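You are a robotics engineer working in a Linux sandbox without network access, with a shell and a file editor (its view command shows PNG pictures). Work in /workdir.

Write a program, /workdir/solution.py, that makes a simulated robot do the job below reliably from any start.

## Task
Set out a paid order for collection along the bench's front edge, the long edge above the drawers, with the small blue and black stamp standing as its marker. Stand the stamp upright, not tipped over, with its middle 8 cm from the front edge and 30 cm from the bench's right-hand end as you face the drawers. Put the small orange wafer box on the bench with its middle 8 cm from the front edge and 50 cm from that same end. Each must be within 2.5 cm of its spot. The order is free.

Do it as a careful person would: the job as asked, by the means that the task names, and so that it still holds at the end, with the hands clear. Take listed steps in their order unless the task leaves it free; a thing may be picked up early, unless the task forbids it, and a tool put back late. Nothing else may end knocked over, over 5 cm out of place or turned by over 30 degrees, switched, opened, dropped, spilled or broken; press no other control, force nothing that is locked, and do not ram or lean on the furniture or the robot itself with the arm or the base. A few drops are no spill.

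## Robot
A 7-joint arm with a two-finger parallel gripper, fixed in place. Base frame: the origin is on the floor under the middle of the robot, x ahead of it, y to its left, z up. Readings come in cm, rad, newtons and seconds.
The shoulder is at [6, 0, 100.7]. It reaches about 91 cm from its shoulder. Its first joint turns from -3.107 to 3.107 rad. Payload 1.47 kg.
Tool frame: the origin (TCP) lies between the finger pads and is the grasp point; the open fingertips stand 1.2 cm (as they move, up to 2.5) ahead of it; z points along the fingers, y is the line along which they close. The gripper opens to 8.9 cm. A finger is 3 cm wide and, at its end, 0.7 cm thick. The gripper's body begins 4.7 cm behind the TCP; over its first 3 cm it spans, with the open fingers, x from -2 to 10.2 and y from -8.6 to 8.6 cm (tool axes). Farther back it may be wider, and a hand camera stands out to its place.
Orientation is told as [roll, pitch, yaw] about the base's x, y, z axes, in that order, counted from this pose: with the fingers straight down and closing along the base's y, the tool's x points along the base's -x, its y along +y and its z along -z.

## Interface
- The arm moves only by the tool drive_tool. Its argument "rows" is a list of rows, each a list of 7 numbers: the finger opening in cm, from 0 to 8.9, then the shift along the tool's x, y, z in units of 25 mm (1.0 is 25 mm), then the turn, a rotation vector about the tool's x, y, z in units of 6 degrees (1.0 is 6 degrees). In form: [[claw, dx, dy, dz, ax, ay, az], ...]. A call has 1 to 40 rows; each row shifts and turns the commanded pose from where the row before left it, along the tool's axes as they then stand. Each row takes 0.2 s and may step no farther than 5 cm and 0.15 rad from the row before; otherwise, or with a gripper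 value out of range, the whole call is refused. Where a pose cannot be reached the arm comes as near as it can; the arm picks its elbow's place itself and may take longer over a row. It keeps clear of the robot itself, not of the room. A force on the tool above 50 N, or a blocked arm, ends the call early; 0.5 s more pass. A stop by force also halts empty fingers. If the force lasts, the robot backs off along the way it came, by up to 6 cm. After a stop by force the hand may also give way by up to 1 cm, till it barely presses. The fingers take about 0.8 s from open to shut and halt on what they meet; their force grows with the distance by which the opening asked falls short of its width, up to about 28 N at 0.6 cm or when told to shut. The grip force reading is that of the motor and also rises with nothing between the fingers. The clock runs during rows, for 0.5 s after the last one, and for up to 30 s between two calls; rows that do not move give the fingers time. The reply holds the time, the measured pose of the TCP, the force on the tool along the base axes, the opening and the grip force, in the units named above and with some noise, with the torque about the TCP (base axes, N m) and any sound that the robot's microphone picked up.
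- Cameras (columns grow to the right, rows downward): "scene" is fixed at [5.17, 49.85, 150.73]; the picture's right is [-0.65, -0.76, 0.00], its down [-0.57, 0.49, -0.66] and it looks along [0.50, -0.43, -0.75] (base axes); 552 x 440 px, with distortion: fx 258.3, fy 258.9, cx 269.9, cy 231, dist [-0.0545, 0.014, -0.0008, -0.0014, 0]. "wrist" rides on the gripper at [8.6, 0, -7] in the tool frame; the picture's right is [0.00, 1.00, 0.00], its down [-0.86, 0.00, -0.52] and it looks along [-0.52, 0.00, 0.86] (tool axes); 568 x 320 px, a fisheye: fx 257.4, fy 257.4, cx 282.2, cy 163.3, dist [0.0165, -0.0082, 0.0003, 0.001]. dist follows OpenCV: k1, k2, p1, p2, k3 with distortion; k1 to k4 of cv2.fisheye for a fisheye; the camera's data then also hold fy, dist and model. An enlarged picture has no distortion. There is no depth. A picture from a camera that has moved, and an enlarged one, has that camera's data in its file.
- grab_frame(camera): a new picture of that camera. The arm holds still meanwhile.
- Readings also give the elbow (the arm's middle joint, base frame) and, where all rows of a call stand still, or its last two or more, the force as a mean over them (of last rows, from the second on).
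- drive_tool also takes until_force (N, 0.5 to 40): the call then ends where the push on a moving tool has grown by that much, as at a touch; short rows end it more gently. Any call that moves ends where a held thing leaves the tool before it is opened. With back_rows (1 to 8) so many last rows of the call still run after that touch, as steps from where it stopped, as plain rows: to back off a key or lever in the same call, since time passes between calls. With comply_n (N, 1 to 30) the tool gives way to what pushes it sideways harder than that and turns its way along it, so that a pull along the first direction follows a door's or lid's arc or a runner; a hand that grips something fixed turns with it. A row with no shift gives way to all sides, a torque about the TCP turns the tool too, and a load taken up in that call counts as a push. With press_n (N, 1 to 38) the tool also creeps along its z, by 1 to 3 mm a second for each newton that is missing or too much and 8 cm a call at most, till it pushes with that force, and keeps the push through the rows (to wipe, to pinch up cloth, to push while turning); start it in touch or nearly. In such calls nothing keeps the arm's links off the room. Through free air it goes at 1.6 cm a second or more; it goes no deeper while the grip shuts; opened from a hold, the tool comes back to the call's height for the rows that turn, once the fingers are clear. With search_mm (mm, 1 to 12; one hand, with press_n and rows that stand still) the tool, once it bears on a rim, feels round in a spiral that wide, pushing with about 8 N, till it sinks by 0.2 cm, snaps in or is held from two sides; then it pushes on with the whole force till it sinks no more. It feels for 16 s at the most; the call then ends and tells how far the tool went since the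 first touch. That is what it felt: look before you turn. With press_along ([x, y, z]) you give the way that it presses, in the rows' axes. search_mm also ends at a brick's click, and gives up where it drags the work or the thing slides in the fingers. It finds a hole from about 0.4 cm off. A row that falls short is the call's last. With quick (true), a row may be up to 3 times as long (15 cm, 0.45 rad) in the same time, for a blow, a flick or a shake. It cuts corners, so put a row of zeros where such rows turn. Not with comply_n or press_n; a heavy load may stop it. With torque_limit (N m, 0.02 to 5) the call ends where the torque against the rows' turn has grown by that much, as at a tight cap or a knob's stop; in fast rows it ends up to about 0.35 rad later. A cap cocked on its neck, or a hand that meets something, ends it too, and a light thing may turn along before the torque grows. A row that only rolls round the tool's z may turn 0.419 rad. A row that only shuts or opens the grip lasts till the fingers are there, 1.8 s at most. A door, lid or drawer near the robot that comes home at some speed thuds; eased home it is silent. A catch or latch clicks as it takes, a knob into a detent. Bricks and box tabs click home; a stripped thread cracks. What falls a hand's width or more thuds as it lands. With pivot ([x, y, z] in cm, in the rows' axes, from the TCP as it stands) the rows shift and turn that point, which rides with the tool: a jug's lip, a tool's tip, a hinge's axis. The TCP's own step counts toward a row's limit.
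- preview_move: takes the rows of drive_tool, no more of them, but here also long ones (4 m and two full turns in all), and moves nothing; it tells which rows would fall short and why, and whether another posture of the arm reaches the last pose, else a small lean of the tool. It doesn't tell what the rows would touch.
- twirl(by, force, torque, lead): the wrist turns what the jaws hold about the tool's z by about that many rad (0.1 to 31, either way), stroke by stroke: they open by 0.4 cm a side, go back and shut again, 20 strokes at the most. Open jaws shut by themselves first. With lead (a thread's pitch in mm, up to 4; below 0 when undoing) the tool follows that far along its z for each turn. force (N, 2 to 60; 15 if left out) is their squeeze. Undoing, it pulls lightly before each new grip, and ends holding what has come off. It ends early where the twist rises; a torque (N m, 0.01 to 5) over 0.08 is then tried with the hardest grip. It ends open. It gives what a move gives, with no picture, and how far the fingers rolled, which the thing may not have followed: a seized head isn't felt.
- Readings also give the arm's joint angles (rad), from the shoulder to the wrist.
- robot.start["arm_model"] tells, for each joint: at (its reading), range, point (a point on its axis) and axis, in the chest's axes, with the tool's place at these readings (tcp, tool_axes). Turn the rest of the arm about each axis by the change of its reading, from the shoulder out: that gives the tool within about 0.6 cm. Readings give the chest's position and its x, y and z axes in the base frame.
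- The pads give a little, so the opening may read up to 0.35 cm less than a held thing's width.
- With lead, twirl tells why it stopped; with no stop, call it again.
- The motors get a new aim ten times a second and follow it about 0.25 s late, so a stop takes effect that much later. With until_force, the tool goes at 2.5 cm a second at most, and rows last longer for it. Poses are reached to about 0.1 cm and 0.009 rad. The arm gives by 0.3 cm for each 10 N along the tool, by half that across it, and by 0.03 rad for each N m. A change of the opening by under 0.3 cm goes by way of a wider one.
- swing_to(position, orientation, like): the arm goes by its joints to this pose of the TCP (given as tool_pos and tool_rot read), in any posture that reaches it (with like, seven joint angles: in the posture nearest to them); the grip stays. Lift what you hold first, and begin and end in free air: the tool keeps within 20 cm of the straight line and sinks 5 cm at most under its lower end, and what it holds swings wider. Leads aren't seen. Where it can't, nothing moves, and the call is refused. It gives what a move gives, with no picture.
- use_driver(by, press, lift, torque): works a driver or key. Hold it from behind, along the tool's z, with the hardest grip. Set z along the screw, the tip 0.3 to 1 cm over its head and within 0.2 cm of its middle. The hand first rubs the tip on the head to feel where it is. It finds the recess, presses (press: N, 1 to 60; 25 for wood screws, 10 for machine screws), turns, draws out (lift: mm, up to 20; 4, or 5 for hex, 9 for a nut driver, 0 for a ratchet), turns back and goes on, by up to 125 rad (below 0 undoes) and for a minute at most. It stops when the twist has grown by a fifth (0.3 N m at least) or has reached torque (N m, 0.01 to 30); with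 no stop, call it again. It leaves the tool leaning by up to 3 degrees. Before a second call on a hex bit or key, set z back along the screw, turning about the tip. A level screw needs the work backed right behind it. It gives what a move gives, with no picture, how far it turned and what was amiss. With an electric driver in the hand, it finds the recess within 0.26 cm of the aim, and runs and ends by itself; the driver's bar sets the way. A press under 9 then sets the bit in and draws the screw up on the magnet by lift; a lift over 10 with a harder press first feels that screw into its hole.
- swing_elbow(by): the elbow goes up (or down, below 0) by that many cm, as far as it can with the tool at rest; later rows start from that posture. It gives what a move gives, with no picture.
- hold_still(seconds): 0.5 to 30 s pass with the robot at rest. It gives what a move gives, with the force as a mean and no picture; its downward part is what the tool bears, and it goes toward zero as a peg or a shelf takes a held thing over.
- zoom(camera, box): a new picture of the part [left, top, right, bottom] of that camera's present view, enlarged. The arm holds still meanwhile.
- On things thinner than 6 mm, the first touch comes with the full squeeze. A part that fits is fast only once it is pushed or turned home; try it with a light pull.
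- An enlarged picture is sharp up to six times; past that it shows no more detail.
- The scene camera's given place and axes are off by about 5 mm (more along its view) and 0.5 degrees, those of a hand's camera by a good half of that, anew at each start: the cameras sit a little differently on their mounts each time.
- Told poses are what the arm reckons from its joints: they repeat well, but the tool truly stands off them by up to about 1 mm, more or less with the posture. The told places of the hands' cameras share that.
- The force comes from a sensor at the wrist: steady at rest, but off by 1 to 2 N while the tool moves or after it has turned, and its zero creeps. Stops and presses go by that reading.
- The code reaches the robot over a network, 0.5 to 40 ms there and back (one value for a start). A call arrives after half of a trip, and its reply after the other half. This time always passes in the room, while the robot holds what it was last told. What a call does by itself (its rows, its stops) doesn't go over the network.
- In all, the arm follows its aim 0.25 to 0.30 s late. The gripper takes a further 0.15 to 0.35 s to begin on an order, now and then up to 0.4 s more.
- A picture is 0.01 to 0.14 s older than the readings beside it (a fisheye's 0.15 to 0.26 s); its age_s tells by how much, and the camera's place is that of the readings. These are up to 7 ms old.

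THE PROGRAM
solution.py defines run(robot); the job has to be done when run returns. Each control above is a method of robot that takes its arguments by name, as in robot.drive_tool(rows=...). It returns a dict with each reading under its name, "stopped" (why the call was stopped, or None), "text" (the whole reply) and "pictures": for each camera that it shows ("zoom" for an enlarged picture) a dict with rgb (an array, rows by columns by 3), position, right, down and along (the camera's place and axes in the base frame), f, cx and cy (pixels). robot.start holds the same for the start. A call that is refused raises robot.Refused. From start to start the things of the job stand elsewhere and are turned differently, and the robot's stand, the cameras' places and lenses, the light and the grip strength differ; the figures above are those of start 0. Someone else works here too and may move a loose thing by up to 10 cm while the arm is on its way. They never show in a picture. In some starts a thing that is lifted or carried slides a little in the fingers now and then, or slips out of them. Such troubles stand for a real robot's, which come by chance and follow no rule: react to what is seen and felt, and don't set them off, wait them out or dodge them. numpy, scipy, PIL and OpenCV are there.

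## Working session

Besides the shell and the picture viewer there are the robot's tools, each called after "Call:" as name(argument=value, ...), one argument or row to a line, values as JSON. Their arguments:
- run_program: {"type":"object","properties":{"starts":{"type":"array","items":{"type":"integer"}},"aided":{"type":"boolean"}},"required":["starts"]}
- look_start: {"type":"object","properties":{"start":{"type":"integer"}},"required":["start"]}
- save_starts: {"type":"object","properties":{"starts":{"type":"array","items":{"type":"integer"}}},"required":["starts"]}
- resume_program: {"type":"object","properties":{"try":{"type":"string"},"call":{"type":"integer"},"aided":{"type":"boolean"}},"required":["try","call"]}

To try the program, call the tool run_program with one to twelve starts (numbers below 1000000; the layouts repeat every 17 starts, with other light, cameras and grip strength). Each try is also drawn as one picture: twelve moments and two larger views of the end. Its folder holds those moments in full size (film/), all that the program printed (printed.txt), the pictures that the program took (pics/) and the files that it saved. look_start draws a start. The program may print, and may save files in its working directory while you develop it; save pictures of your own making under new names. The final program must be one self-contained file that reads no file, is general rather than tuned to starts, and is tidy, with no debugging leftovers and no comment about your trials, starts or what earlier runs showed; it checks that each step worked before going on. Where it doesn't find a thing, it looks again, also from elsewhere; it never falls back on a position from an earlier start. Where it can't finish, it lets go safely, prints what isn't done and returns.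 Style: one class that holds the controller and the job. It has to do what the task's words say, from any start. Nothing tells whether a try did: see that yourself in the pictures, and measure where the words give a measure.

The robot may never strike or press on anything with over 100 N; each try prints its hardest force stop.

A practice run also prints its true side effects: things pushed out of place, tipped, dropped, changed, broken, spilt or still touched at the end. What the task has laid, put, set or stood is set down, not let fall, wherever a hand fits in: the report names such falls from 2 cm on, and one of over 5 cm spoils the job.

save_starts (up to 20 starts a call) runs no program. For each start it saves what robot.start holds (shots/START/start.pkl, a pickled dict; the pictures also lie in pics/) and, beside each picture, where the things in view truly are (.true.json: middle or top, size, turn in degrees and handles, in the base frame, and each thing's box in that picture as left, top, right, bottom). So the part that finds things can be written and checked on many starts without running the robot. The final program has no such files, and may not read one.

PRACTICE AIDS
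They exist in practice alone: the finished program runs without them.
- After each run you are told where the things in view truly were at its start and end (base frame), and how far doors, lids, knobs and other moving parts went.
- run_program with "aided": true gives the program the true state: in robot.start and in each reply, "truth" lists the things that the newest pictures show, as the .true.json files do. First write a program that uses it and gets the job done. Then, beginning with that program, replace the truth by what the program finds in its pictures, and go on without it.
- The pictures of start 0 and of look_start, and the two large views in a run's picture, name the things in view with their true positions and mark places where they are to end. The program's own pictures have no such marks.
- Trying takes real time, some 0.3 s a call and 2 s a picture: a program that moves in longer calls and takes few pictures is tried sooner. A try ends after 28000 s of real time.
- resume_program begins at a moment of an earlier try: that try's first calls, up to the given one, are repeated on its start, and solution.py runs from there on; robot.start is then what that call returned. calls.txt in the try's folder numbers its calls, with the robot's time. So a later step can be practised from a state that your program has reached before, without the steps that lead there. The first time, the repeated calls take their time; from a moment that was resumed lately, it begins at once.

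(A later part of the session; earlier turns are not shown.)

Call:
run_program(
  starts=[0],
  aided=true,
)

```text
start 0: the program ran to its end; ended at 21 s after 21 calls; force stops 0; side effects: none; picture: runs/002_start0/film.png
truly, at the start (base frame, cm): self-inking stamp middle [72.0, -1.2, 83.6], turned -90.0 degrees; bench corner top [64.0, 15.0, 80.0], turned -90.0 degrees; wafer box middle [68.9, 22.7, 81.5], turned -90.0 degrees
truly, at the end (base frame, cm): self-inking stamp middle [72.0, -1.2, 83.6], turned -90.0 degrees; bench corner top [64.0, 15.0, 80.0], turned -90.0 degrees; wafer box middle [68.9, 22.7, 81.5], turned -90.0 degrees; black strap middle [85.6, 23.6, 80.4], its own corners [[92.1, 23.8, 80.1], [90.9, 26.5, 80.1], [82.2, 27.4, 80.3], [85.0, 27.2, 80.5]], 90% lying open; loose canister lid middle [85.3, 10.5, 80.6], turned -82.0 degrees; small black cloth middle [88.3, 27.7, 80.2], its own corners [[84.5, 30.4, 80.1], [86.4, 23.9, 80.5], [92.2, 24.9, 80.3], [90.2, 31.6, 80.3]], 100% lying open; sponge middle [95.0, 18.6, 81.2]; bucket lid middle [77.2, 57.8, 98.1], turned -90.0 degrees; round flowered jar middle [76.9, 58.2, 88.6], turned 110.0 degrees; food bucket middle [100.5, 46.6, 85.8], turned -90.0 degrees; round pink lid middle [101.1, 46.2, 84.7], turned -90.0 degrees
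truly, parts that move: second tool cabinet drawer slides from 0 (shut) to 455 (open) mm: 0 at the start, 0 to 0 on the way, 0 at the end
ition: [0.0, -0.01, 100.72]
chest axes: [[1.0, 0.0, 0.0], [0.0, 1.0, 0.0], [0.0, 0.0, 1.0]] ['stopped', 'text', 'clock', 'tool_pos', 'tool_rot', 'force', 'ft_torque', 'width', 'finger_force', 'joint angles', 'elbow', "joints allow a turn about the tool's z of", 'chest position', 'chest axes', 'truth', 'pictures'] []
clock: 18.1
tool_pos: [68.85, 22.57, 97.53]
tool_rot: [0.0, 0.0, 1.571]
force: [0.3, -0.1, 0.4]
ft_torque: [0.01, 0.05, 0.01]
width: 8.88
finger_force: 0.1
joint angles: [0.792, 1.33, -1.892, 0.805, 1.614, 1.967, 1.529]
elbow: [29.2, 16.5, 109.31]
joints allow a turn about the tool's z of: [1.396, -4.538]
chest position: [0.0, -0.01, 100.72]
chest axes: [[1.0, 0.0, 0.0], [0.0, 1.0, 0.0], [0.0, 0.0, 1.0]] ['stopped', 'text', 'clock', 'tool_pos', 'tool_rot', 'force', 'ft_torque', 'width', 'finger_force', 'joint angles', 'elbow', "joints allow a turn about the tool's z of", 'chest position', 'chest axes', 'truth', 'pictures'] []
taken ['stopped', 'text', 'taken', 'truth', 'pictures']
clock: 20.0
tool_pos: [68.92, 22.8, 88.48]
tool_rot: [0.0, 0.0, 1.571]
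force: [0.0, -0.1, 0.5]
ft_torque: [0.01, 0.0, 0.0]
width: 8.88
finger_force: 0.0
joint angles: [0.923, 1.499, -1.854, 1.049, 1.651, 1.852, 1.447]
elbow: [27.6, 20.21, 104.31]
joints allow a turn about the tool's z of: [1.571, -4.538]
chest position: [0.0, -0.01, 100.72]
chest axes: [[1.0, 0.0, 0.0], [0.0, 1.0, 0.0], [0.0, 0.0, 1.0]] ['stopped', 'text', 'clock', 'tool_pos', 'tool_rot', 'force', 'ft_torque', 'width', 'finger_force', 'joint angles', 'elbow', "joints allow a turn about the tool's z of", 'chest position', 'chest axes', 'truth', 'pictures'] []
taken ['stopped', 'text', 'taken', 'truth', 'pictures']
clock: 21.5
tool_pos: [68.62, 22.75, 102.55]
tool_rot: [-0.002, 0.002, 1.571]
force: [0.5, -0.3, 0.1]
ft_torque: [0.03, 0.09, 0.0]
width: 8.88
finger_force: 0.1
joint angles: [0.541, 1.189, -1.847, 0.365, 1.684, 2.025, 1.719]
elbow: [31.42, 9.4, 112.99]
out of reach, approached as far as the arm can: row 4 (row 4: the arm is stretched; short by 0.9 cm and 0.0 rad)
joints allow a turn about the tool's z of: [1.396, -4.712]
chest position: [0.0, -0.01, 100.72]
chest axes: [[1.0, 0.0, 0.0], [0.0, 1.0, 0.0], [0.0, 0.0, 1.0]] ['stopped', 'text', 'clock', 'tool_pos', 'tool_rot', 'force', 'ft_torque', 'width', 'finger_force', 'joint angles', 'elbow', 'out of reach, approached as far as the arm can', "joints allow a turn about the tool's z of", 'chest position', 'chest axes', 'truth', 'pictures'] []
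```

```bash
cd /workdir; ls -R runs/002_start0; grep -v chest runs/002_start0/printed.txt | cut -c1-400 | head -120; cat runs/002_start0/calls.txt | cut -c1-200
```

```text
runs/002_start0:
calls.txt
film
film.png
log.pkl
pics
printed.txt
solution.py

runs/002_start0/film:
00_0s.png
01_0s.png
02_5s.png
03_5s.png
04_5s.png
05_11s.png
06_11s.png
07_18s.png
08_18s.png
09_18s.png
10_21s.png
11_21s.png

runs/002_start0/pics:
000_scene.json
000_scene.png
000_wrist.json
000_wrist.png
002_wrist.json
002_wrist.png
004_wrist.json
004_wrist.png
007_wrist.json
007_wrist.png
009_wrist.json
009_wrist.png
010_zoom.json
010_zoom.png
013_wrist.json
013_wrist.png
015_wrist.json
015_wrist.png
017_wrist.json
017_wrist.png
021_wrist.json
021_wrist.png
023_wrist.json
023_wrist.png
[{'name': 'self-inking stamp', 'centre': [72.0, -1.2, 83.6], 'size': [6.2, 3.4, 7.2], 'yaw': -90.0, 'tilt': 0, 'foot_top_z': [80.0, 87.2]}, {'name': 'bench corner', 'top': [64.0, 15.0, 80.0], 'size': [60.0, 18.0], 'yaw': -90.0}, {'name': 'wafer box', 'centre': [68.9, 22.7, 81.5], 'size': [11.0, 6.0, 3.0], 'yaw': -90.0, 'tilt': 0, 'foot_top_z': [80.0, 83.0]}]
clock: 1.7
tool_pos: [61.02, -4.94, 108.01]
tool_rot: [-0.002, 0.25, 0.004]
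force: [0.1, 0.1, -0.2]
ft_torque: [-0.01, 0.01, 0.0]
width: 8.88
finger_force: 0.1
joint angles: [-0.089, 0.6, 0.021, 0.848, -0.033, 1.943, 3.06]
elbow: [26.81, -1.8, 121.89]
joints allow a turn about the tool's z of: [0.0, -6.283]
taken ['stopped', 'text', 'taken', 'truth', 'pictures']
clock: 4.0
tool_pos: [60.97, 14.33, 107.93]
tool_rot: [0.002, 0.248, -0.004]
force: [0.0, 0.0, 0.1]
ft_torque: [0.0, 0.0, 0.01]
width: 8.88
finger_force: 0.1
joint angles: [0.546, 1.096, -1.878, 0.532, 1.552, 2.377, 3.072]
elbow: [30.19, 8.9, 115.5]
out of reach, approached as far as the arm can: row 6 (row 6: joint 7 at its end (1 is at the shoulder); short by 2.1 cm and 0.0 rad)
joints allow a turn about the tool's z of: [0.0, -6.109]
taken ['stopped', 'text', 'taken', 'truth', 'pictures']
clock: 5.0
tool_pos: [57.95, 7.93, 108.05]
tool_rot: [0.003, -0.001, 0.002]
force: [0.2, 0.4, 0.1]
ft_torque: [-0.06, 0.01, 0.0]
width: 8.88
finger_force: 0.1
joint angles: [0.967, 1.314, -2.192, 1.401, 1.381, 2.211, 2.56]
elbow: [25.21, 20.29, 111.11]
joints allow a turn about the tool's z of: [0.349, -6.109]
taken ['stopped', 'text', 'taken', 'truth', 'pictures']
clock: 7.4
tool_pos: [72.08, -1.09, 97.62]
tool_rot: [-0.002, 0.0, 0.002]
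force: [0.2, 0.0, -0.1]
ft_torque: [-0.01, 0.02, 0.0]
width: 8.88
finger_force: 0.0
joint angles: [0.478, 1.332, -1.888, 0.88, 1.581, 1.963, 2.702]
elbow: [33.2, 8.49, 109.21]
joints allow a turn about the tool's z of: [0.349, -5.76]
taken ['stopped', 'text', 'taken', 'truth', 'pictures']
3.05 times; it has an f, cx and cy of its own {'position': array([ 63.45,  -1.14, 104.67]), 'right': array([-3.e-03,  1.e+00, -5.e-04]), 'down': array([0.8555, 0.0029, 0.5177]), 'along': array([ 0.5177,  0.0011, -0.8555]), 'f': 784.5, 'cx': 273.8, 'cy': 398.2, 'age_s': 0.172}
clock: 11.1
tool_pos: [72.02, -1.26, 97.66]
tool_rot: [0.0, -0.004, 1.569]
force: [-0.1, 0.0, 0.3]
ft_torque: [0.0, -0.01, 0.01]
width: 8.88
finger_force: 0.1
joint angles: [0.473, 1.344, -1.915, 0.883, 1.611, 1.979, 1.131]
elbow: [33.31, 8.39, 109.0]
joints allow a turn about the tool's z of: [1.92, -4.189]
taken ['stopped', 'text', 'taken', 'truth', 'pictures']
clock: 12.1
tool_pos: [71.91, -1.34, 90.62]
tool_rot: [0.0, 0.006, 1.571]
force: [-0.1, 0.0, 0.3]
ft_torque: [-0.01, -0.01, 0.01]
width: 8.88
finger_force: 0.1
joint angles: [0.578, 1.489, -1.901, 1.087, 1.648, 1.899, 1.059]
elbow: [33.1, 11.71, 104.8]
joints allow a turn about the tool's z of: [1.92, -4.014]
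taken ['stopped', 'text', 'taken', 'truth', 'pictures']
clock: 13.0
tool_pos: [72.06, -1.11, 85.04]
tool_rot: [0.0, -0.002, 1.571]
force: [-0.2, -0.2, 0.5]
ft_torque: [0.02, -0.02, 0.0]
width: 8.88
finger_force: 0.1
joint angles: [0.623, 1.559, -1.824, 1.162, 1.663, 1.808, 1.04]
elbow: [32.8, 12.91, 102.4]
joints allow a turn about the tool's z of: [1.92, -4.014]
taken ['stopped', 'text', 'taken', 'truth', 'pictures']
clock: 15.4
tool_pos: [72.03, -1.15, 103.52]
tool_rot: [-0.001, -0.002, 1.571]
force: [0.2, -0.3, 0.2]
ft_torque: [0.04, 0.04, 0.01]
width: 8.88
finger_force: 0.1
joint angles: [0.258, 1.182, -1.84, 0.492, 1.614, 2.037, 1.293]
elbow: [32.99, 1.89, 113.09]
joints allow a turn about the tool's z of: [1.745, -4.363]
clock: 18.1
tool_pos: [68.85, 22.57, 97.53]
tool_rot: [0.0, 0.0, 1.571]
force: [0.3, -0.1, 0.4]
ft_torque: [0.01, 0.05, 0.01]
width: 8.88
finger_force: 0.1
joint angles: [0.792, 1.33, -1.892, 0.805, 1.614, 1.967, 1.529]
elbow: [29.2, 16.5, 109.31]
joints allow a turn about the tool's z of: [1.396, -4.538]
taken ['stopped', 'text', 'taken', 'truth', 'pictures']
clock: 20.0
tool_pos: [68.92, 22.8, 88.48]
tool_rot: [0.0, 0.0, 1.571]
force: [0.0, -0.1, 0.5]
ft_torque: [0.01, 0.0, 0.0]
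width: 8.88
finger_force: 0.0
joint angles: [0.923, 1.499, -1.854, 1.049, 1.651, 1.852, 1.447]
elbow: [27.6, 20.21, 104.31]
joints allow a turn about the tool's z of: [1.571, -4.538]
taken ['stopped', 'text', 'taken', 'truth', 'pictures']
clock: 21.5
tool_pos: [68.62, 22.75, 102.55]
tool_rot: [-0.002, 0.002, 1.571]
force: [0.5, -0.3, 0.1]
ft_torque: [0.03, 0.09, 0.0]
width: 8.88
finger_force: 0.1
joint angles: [0.541, 1.189, -1.847, 0.365, 1.684, 2.025, 1.719]
1 1.7 s drive_tool
2 1.7 s grab_frame
3 4.0 s drive_tool
4 4.0 s grab_frame
5 5.0 s drive_tool
6 5.0 s grab_frame
7 7.4 s drive_tool
8 7.4 s grab_frame
9 7.4 s zoom
10 11.1 s drive_tool
11 11.1 s grab_frame
12 12.1 s drive_tool
13 12.1 s grab_frame
14 13.0 s drive_tool
15 13.0 s grab_frame
16 15.4 s drive_tool
17 18.1 s drive_tool
18 18.1 s grab_frame
19 20.0 s drive_tool
20 20.0 s grab_frame
21 21.5 s drive_tool
```

View /workdir/runs/002_start0/film.png

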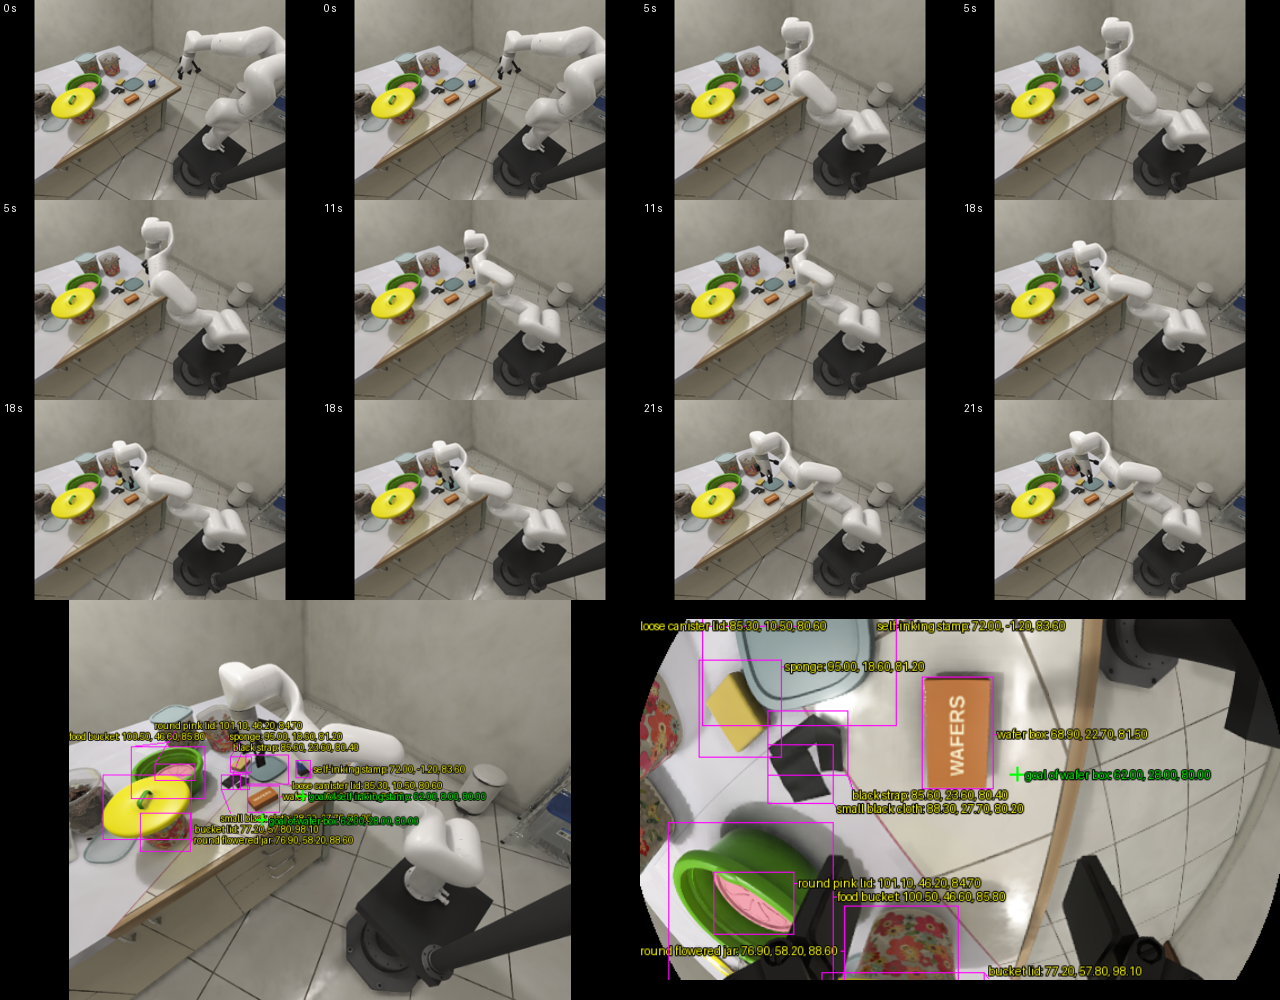

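```bash
cd /workdir; cat > dev/m.py <<'E'
import sys,glob,cv2,numpy as np
d=sys.argv[1]; fs=sorted(glob.glob(d+'/pics/*_wrist.png')+glob.glob(d+'/pics/*_zoom.png'))
a=int(sys.argv[2]) if len(sys.argv)>2 else 0; b=int(sys.argv[3]) if len(sys.argv)>3 else a+12
ims=[]
for f in fs[a:b]:
    im=cv2.imread(f); s=min(568/im.shape[1],320/im.shape[0]); im=cv2.resize(im,None,fx=s,fy=s)
    c=np.zeros((320,568,3),np.uint8); c[:im.shape[0],:im.shape[1]]=im; cv2.putText(c,f.split('/')[-1][:3],(5,20),0,0.7,(0,0,255),2); ims.append(c)
while len(ims)%3: ims.append(ims[0]*0)
cv2.imwrite('dev/m.png',np.vstack([np.hstack(ims[i:i+3]) for i in range(0,len(ims),3)])); print(len(fs))
E
python3 dev/m.py runs/002_start0
```

```text
11
```

View /workdir/dev/m.png

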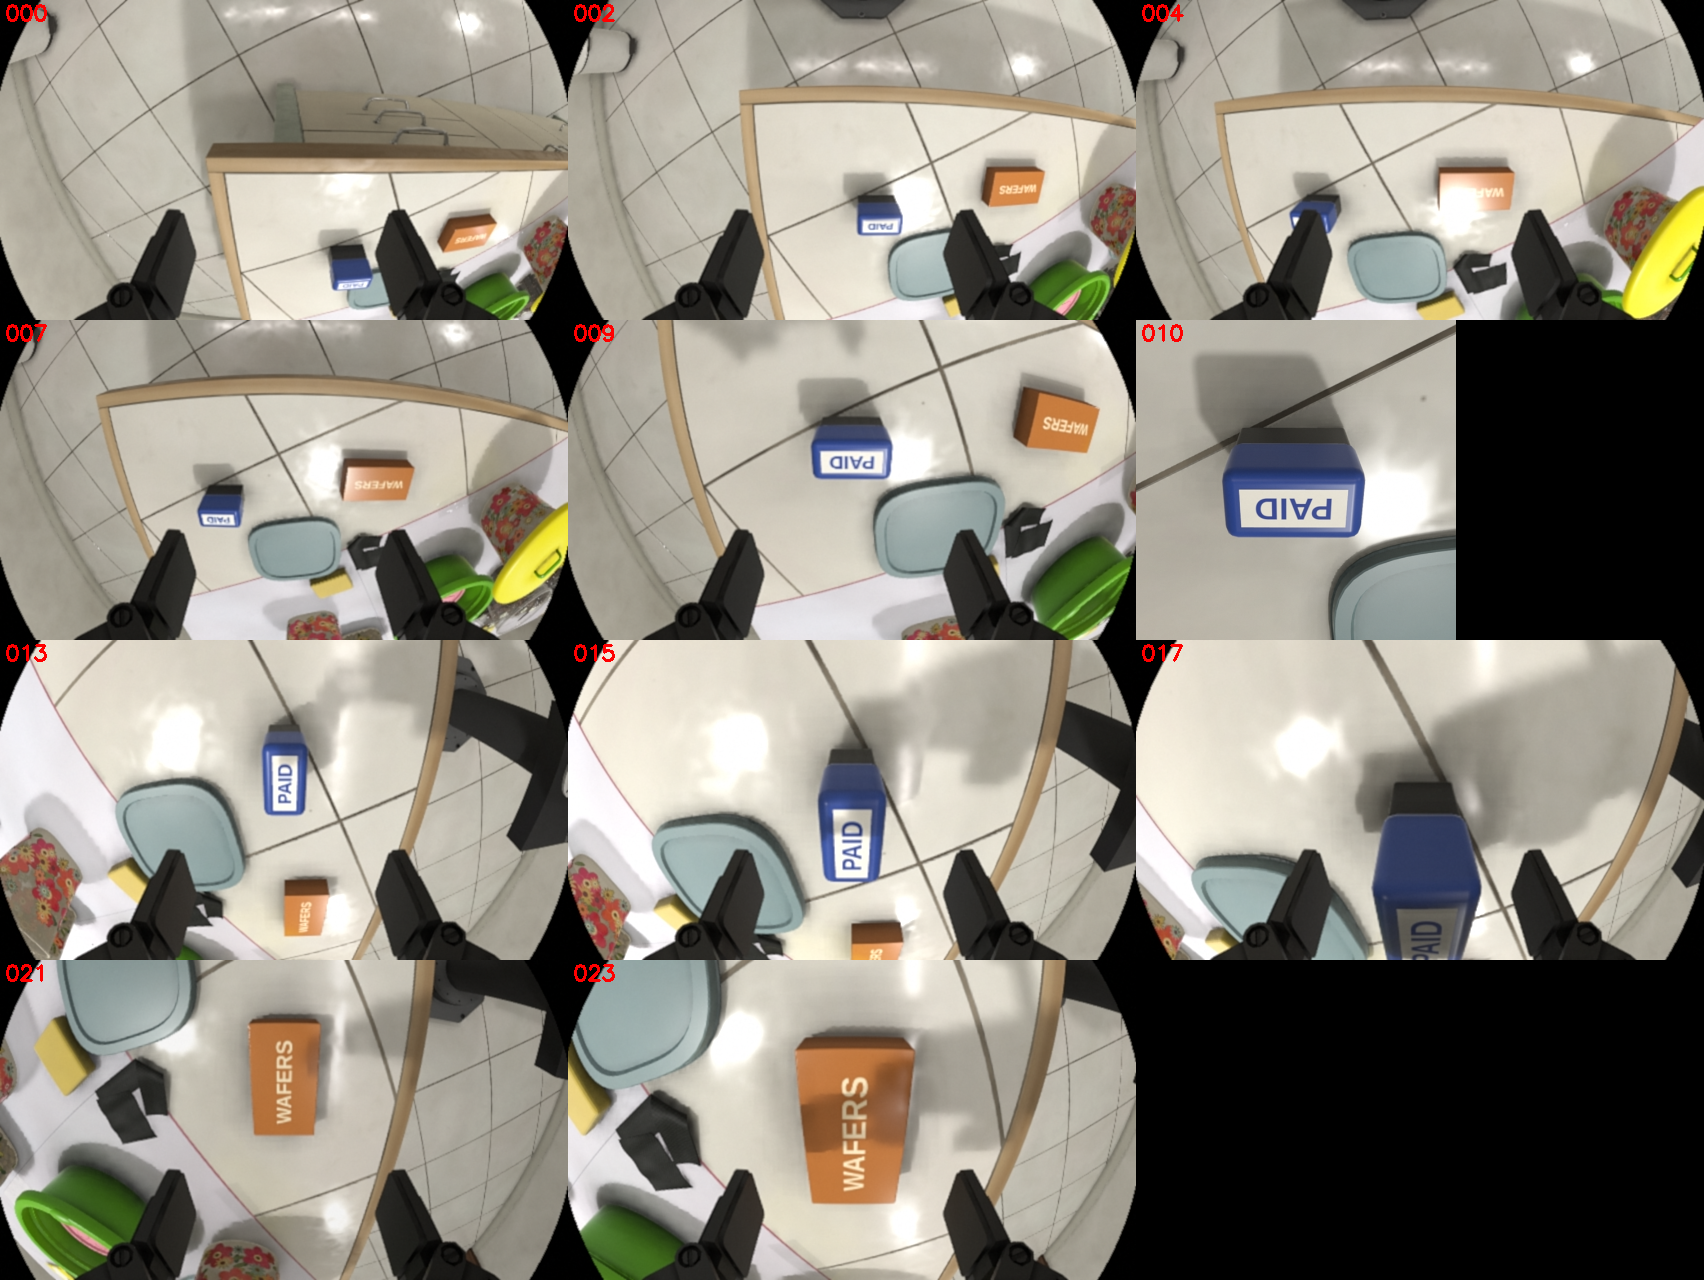

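```bash
cd /workdir; cat > dev/rect.py <<'E'
import pickle,cv2,numpy as np
def proj(c,P):
    d=P-c['position']; x=d@c['right']; y=d@c['down']; z=d@c['along']
    r=np.hypot(x,y)+1e-9; t=np.arctan2(r,z); k=c['dist']; t2=t*t
    td=t*(1+t2*(k[0]+t2*(k[1]+t2*(k[2]+t2*k[3]))))
    return np.stack([c['cx']+c['f']*td*x/r,c['cy']+c['fy']*td*y/r],-1)
L=pickle.load(open('runs/002_start0/log.pkl','rb'))
out=[]
for i in (0,2,5):
    c=L[i]['pictures']['wrist']
    X,Y=np.meshgrid(np.arange(85,45,-.1),np.arange(20,-30,-.1),indexing='ij')
    uv=proj(c,np.stack([X,Y,X*0+80],-1)).astype(np.float32)
    im=cv2.remap(c['rgb'],uv[...,0],uv[...,1],cv2.INTER_LINEAR)[:,:,::-1].copy()
    im[310,::4]=(0,0,255); im[::4,420]=(0,0,255); out.append(im)
cv2.imwrite('dev/m.png',np.hstack(out))
for i in range(20):
    s=pickle.load(open(f'shots/{i}/start.pkl','rb')); m=s['arm_model']; P=np.array(m['point']); w=s['pictures']['wrist']
    print(i,s['joint angles'],np.linalg.norm(P[3]-P[1]).round(2),np.linalg.norm(P[5]-P[3]).round(2),(P[5]-m['tcp']).round(1),w['f'],w['rgb'].shape,(w['position']-s['tool_pos']).round(2),w['along'])
E
python3 dev/rect.py
```

```text
0 [-0.901, -0.218, 0.567, 2.105, 0.122, 1.223, 2.752] 29.76 35.12 [-7.   2.9 24.7] 257.4 (320, 568, 3) [-8.64 -0.02  7.03] [ 0.5177  0.0014 -0.8556]
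1 [-0.714, -0.232, 0.14, 2.091, 0.033, 1.281, 2.553] 29.77 35.12 [-6.3  4.2 24.7] 257.4 (320, 568, 3) [-8.6   0.    7.02] [ 5.161e-01  5.000e-04 -8.566e-01]
2 [0.644, 0.033, 0.051, 1.885, -0.002, 1.225, -2.445] 29.76 35.12 [-5.8 -4.9 24.7] 257.4 (320, 568, 3) [-8.59 -0.02  7.04] [ 5.166e-01  1.000e-04 -8.563e-01]
3 [0.482, 0.021, 0.084, 1.628, -0.002, 1.491, -2.578] 29.77 35.12 [-6.4 -4.1 24.7] 257.4 (320, 568, 3) [-8.65 -0.02  7.03] [ 5.171e-01 -1.000e-04 -8.559e-01]
4 [-1.763, -0.822, 1.11, 2.115, 0.717, 1.496, 2.253] 29.76 35.12 [-4.8  5.9 24.7] 257.4 (320, 568, 3) [-8.64 -0.03  7.05] [ 5.164e-01  7.000e-04 -8.564e-01]
5 [1.058, -0.188, 0.007, 1.871, 0.002, 1.459, -2.077] 29.76 35.12 [-3.7 -6.7 24.7] 257.4 (320, 568, 3) [-8.59  0.02  7.02] [ 5.160e-01 -5.000e-04 -8.566e-01]
6 [1.424, -0.693, -0.956, 1.953, -0.55, 1.625, -2.581] 29.77 35.12 [-6.5 -4.1 24.7] 257.4 (320, 568, 3) [-8.6  -0.04  7.04] [ 0.5182  0.0014 -0.8552]
7 [0.871, 0.052, 0.017, 1.669, 0.0, 1.421, -2.253] 29.76 35.11 [-4.8 -5.9 24.7] 257.4 (320, 568, 3) [-8.6  -0.02  7.04] [ 5.17e-01  5.00e-04 -8.56e-01]
8 [1.082, -0.431, -0.433, 2.065, -0.178, 1.475, -2.44] 29.77 35.12 [-5.8 -4.8 24.7] 257.4 (320, 568, 3) [-8.59  0.04  7.03] [ 5.182e-01 -4.000e-04 -8.552e-01]
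9 [1.25, -0.937, -0.991, 2.164, -0.74, 1.607, -2.66] 29.77 35.12 [-6.7 -3.5 24.7] 257.4 (320, 568, 3) [-8.63  0.04  7.07] [ 0.518   0.0013 -0.8553]
10 [0.897, -0.326, -0.634, 2.093, -0.197, 1.319, -2.803] 29.77 35.12 [-7.2 -2.5 24.7] 257.4 (320, 568, 3) [-8.64 -0.01  7.04] [ 5.17e-01  6.00e-04 -8.56e-01]
11 [1.23, -0.956, -0.944, 2.161, -0.726, 1.648, -2.653] 29.77 35.12 [-6.7 -3.6 24.7] 257.4 (320, 568, 3) [-8.63 -0.02  7.04] [ 5.175e-01 -5.000e-04 -8.557e-01]
12 [1.428, -0.981, -0.803, 2.094, -0.661, 1.798, -2.409] 29.77 35.12 [-5.6 -5.  24.7] 257.4 (320, 568, 3) [-8.65  0.01  7.01] [ 0.5167 -0.0019 -0.8562]
13 [0.588, 0.038, 0.108, 1.916, -0.005, 1.185, -2.442] 29.76 35.11 [-5.9 -4.9 24.7] 257.4 (320, 568, 3) [-8.61 -0.02  7.05] [ 5.182e-01  6.000e-04 -8.552e-01]
14 [0.929, -0.084, 0.017, 1.93, 0.002, 1.297, -2.196] 29.77 35.12 [-4.4 -6.1 24.7] 257.4 (320, 568, 3) [-8.63  0.01  7.03] [ 0.5166 -0.0022 -0.8562]
15 [-0.702, -0.291, 0.417, 1.916, 0.119, 1.496, 2.833] 29.76 35.12 [-7.2  2.3 24.7] 257.4 (320, 568, 3) [-8.59  0.02  7.03] [ 0.5155  0.0015 -0.8568]
16 [-0.681, -0.325, 0.066, 2.0, 0.023, 1.468, 2.522] 29.77 35.12 [-6.2  4.4 24.7] 257.4 (320, 568, 3) [-8.63 -0.02  7.03] [ 0.5159  0.0013 -0.8567]
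17 [-0.716, -0.223, 0.389, 2.119, 0.089, 1.23, 2.777] 29.77 35.11 [-7.1  2.7 24.7] 257.4 (320, 568, 3) [-8.63  0.    7.03] [ 0.5163  0.001  -0.8564]
18 [-0.789, -0.223, 0.353, 2.087, 0.079, 1.265, 2.672] 29.76 35.12 [-6.8  3.5 24.7] 257.4 (320, 568, 3) [-8.62  0.02  7.05] [ 0.5163 -0.0024 -0.8564]
19 [1.124, -0.459, -0.508, 2.117, -0.22, 1.435, -2.45] 29.76 35.11 [-5.9 -4.9 24.7] 257.4 (320, 568, 3) [-8.64  0.01  7.02] [ 0.5181  0.001  -0.8553]
```

View /workdir/dev/m.png

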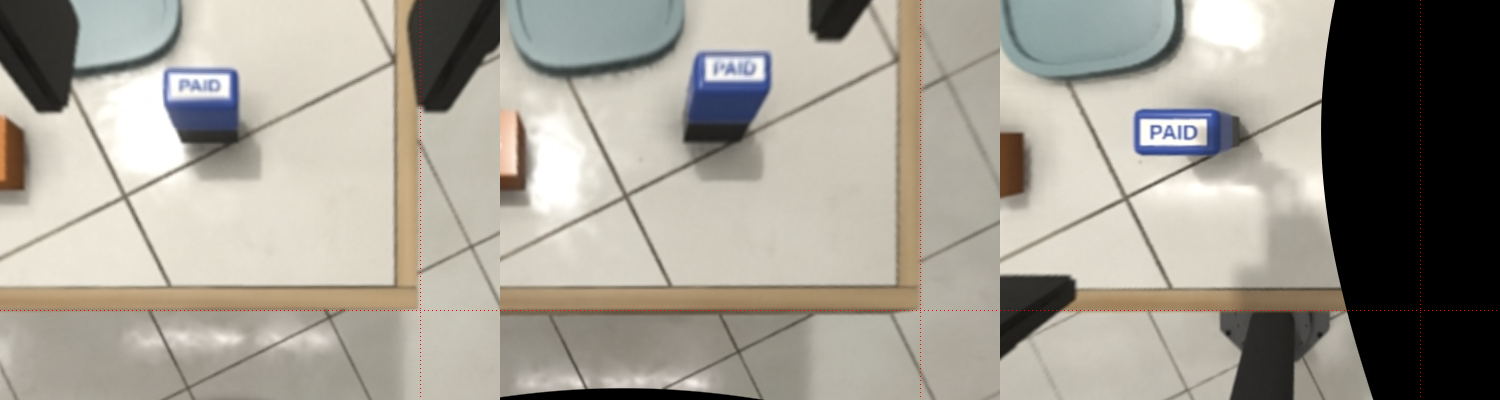

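```bash
cd /workdir; cat > solution.py <<'E'
import numpy as np, pickle
from scipy.spatial.transform import Rotation as Rot
R0=np.diag([-1.,1,-1]); UP=np.array([0,0,1.])
def rot(v): return Rot.from_rotvec(v).as_matrix()
def ori(yaw=0,lean=0): return rot([0,0,yaw])@R0@rot([0,lean,0])
SH=np.array([6,0,100.7])
def roll(p,R):
    e=p-SH; e[2]=0
    return np.arctan2(-e@R[:,1],e@R[:,0])
def stretch(p,R):
    v=p-24.7*R[:,2]-SH; a=v@R[:,2]; b=np.linalg.norm(v-a*R[:,2]); return np.hypot(a,b-7.6)
class J:
    def __init__(s,r): s.r=r; s.st=r.start; s.claw=8.9; s.log=[]; s.T={t['name']:t for t in r.start['truth']}
    def pose(s): return np.array(s.st['tool_pos']), Rot.from_euler('xyz',s.st['tool_rot']).as_matrix()@R0
    def drive(s,rows,**k):
        s.st=s.r.drive_tool(rows=rows,**k)
        print('  ',' | '.join(l for l in s.st['text'].split('\n') if not l.startswith(('chest','joints allow','ft_'))))
    def move(s,p,R,step=3,**k):
        p0,Ra=s.pose(); p=np.array(p,float)
        ax=np.cross(Ra[:,2],R[:,2]); sw=ax/max(np.linalg.norm(ax),1e-9)*np.arctan2(np.linalg.norm(ax),Ra[:,2]@R[:,2])
        M=(rot(sw)@Ra).T@R; tw=np.arctan2(M[1,0],M[0,0])
        tw+=2*np.pi*round((roll(p,R)-s.st['joint angles'][6]-tw)/(2*np.pi))
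        n=int(max(1,np.ceil(np.linalg.norm(p-p0)/step),np.ceil(np.hypot(tw,np.linalg.norm(sw))/0.14)))
        Rs=[rot(sw*i/n)@Ra@rot([0,0,tw*i/n]) for i in range(n+1)]
        rows=[[s.claw]+list(map(float,Rs[i].T@(p-p0)/n/2.5))+list(map(float,np.degrees(Rot.from_matrix(Rs[i].T@Rs[i+1]).as_rotvec())/6)) for i in range(n)]
        s.drive(rows,**k)
    def grip(s,w):
        s.claw=w; s.drive([[w,0,0,0,0,0,0]]*2)
    def look(s,tag):
        a=s.r.grab_frame(camera='wrist'); s.log.append(dict(tag=tag,pic=a['pictures']['wrist'],truth=a['truth'],st={k:v for k,v in s.st.items() if k!='pictures'}))
        for t in a['truth']:
            o=s.T.get(t['name'])
            if o and 'centre' in t and (np.linalg.norm(np.subtract(t['centre'],o['centre']))>.15 or t.get('yaw')!=o.get('yaw')): print('CHANGED',tag,t['name'],o['centre'],t['centre'],t.get('yaw'),t.get('tilt'))
            s.T[t['name']]=t
def run(robot):
    j=J(robot)
    for y in ([-20,5,30] if robot.start['tool_pos'][1]<5 else [30,5,-20]):
        j.move([50,y,110],ori(np.pi,0.75)); j.look('survey')
    c=np.array(j.T['bench corner']['top'])
    for name,goal,dz,yaws in (('wafer box',c+[-2,13,1.5],1.1,[np.pi/2]),('self-inking stamp',c+[-2,-7,3.6],1.8,[np.pi/2,np.pi])):
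        def plan():
            t=j.T[name]; p=np.array(t['centre'])+dz*UP; d=np.radians((t['yaw']+180)%180-90)
            best=None
            for y in yaws:
                for l in np.radians(np.arange(-20,45,5)):
                    R=ori(y+d,l); m=max(stretch(p+5*UP,R),stretch(p-11*R[:,2],R))
                    cst=abs(l)+10*max(0,m-64)
                    if best is None or cst<best[0]: best=(cst,p,R,ori(y,l))
            return best[1:]
        for k in range(3):
            p,R,Rg=plan(); j.move(p-11*R[:,2],R); j.look('hover '+name)
            if np.linalg.norm(plan()[0]-p)>0.5: continue
            j.move(p-5*R[:,2],R); j.look('near '+name)
            if np.linalg.norm(plan()[0]-p)<0.5: break
        j.move(p,R,step=.5,until_force=6); j.look('around '+name)
        j.grip(0); j.look('shut '+name)
        j.move(p+3.5*UP,R,step=1); j.look('lifted '+name)
        g=goal+dz*UP
        j.move(g+3.5*UP,Rg,step=1.5); j.look('over '+name)
        j.move(g-.6*UP,Rg,step=.25,until_force=3); j.look('down '+name)
        j.grip(8.9)
        j.move(g-12*Rg[:,2],Rg,step=2); j.look('after '+name)
    j.move([50,c[1],110],ori(np.pi,0.75)); j.look('final')
    pickle.dump(j.log,open('log.pkl','wb'))
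E
```

```text
(no output)
```

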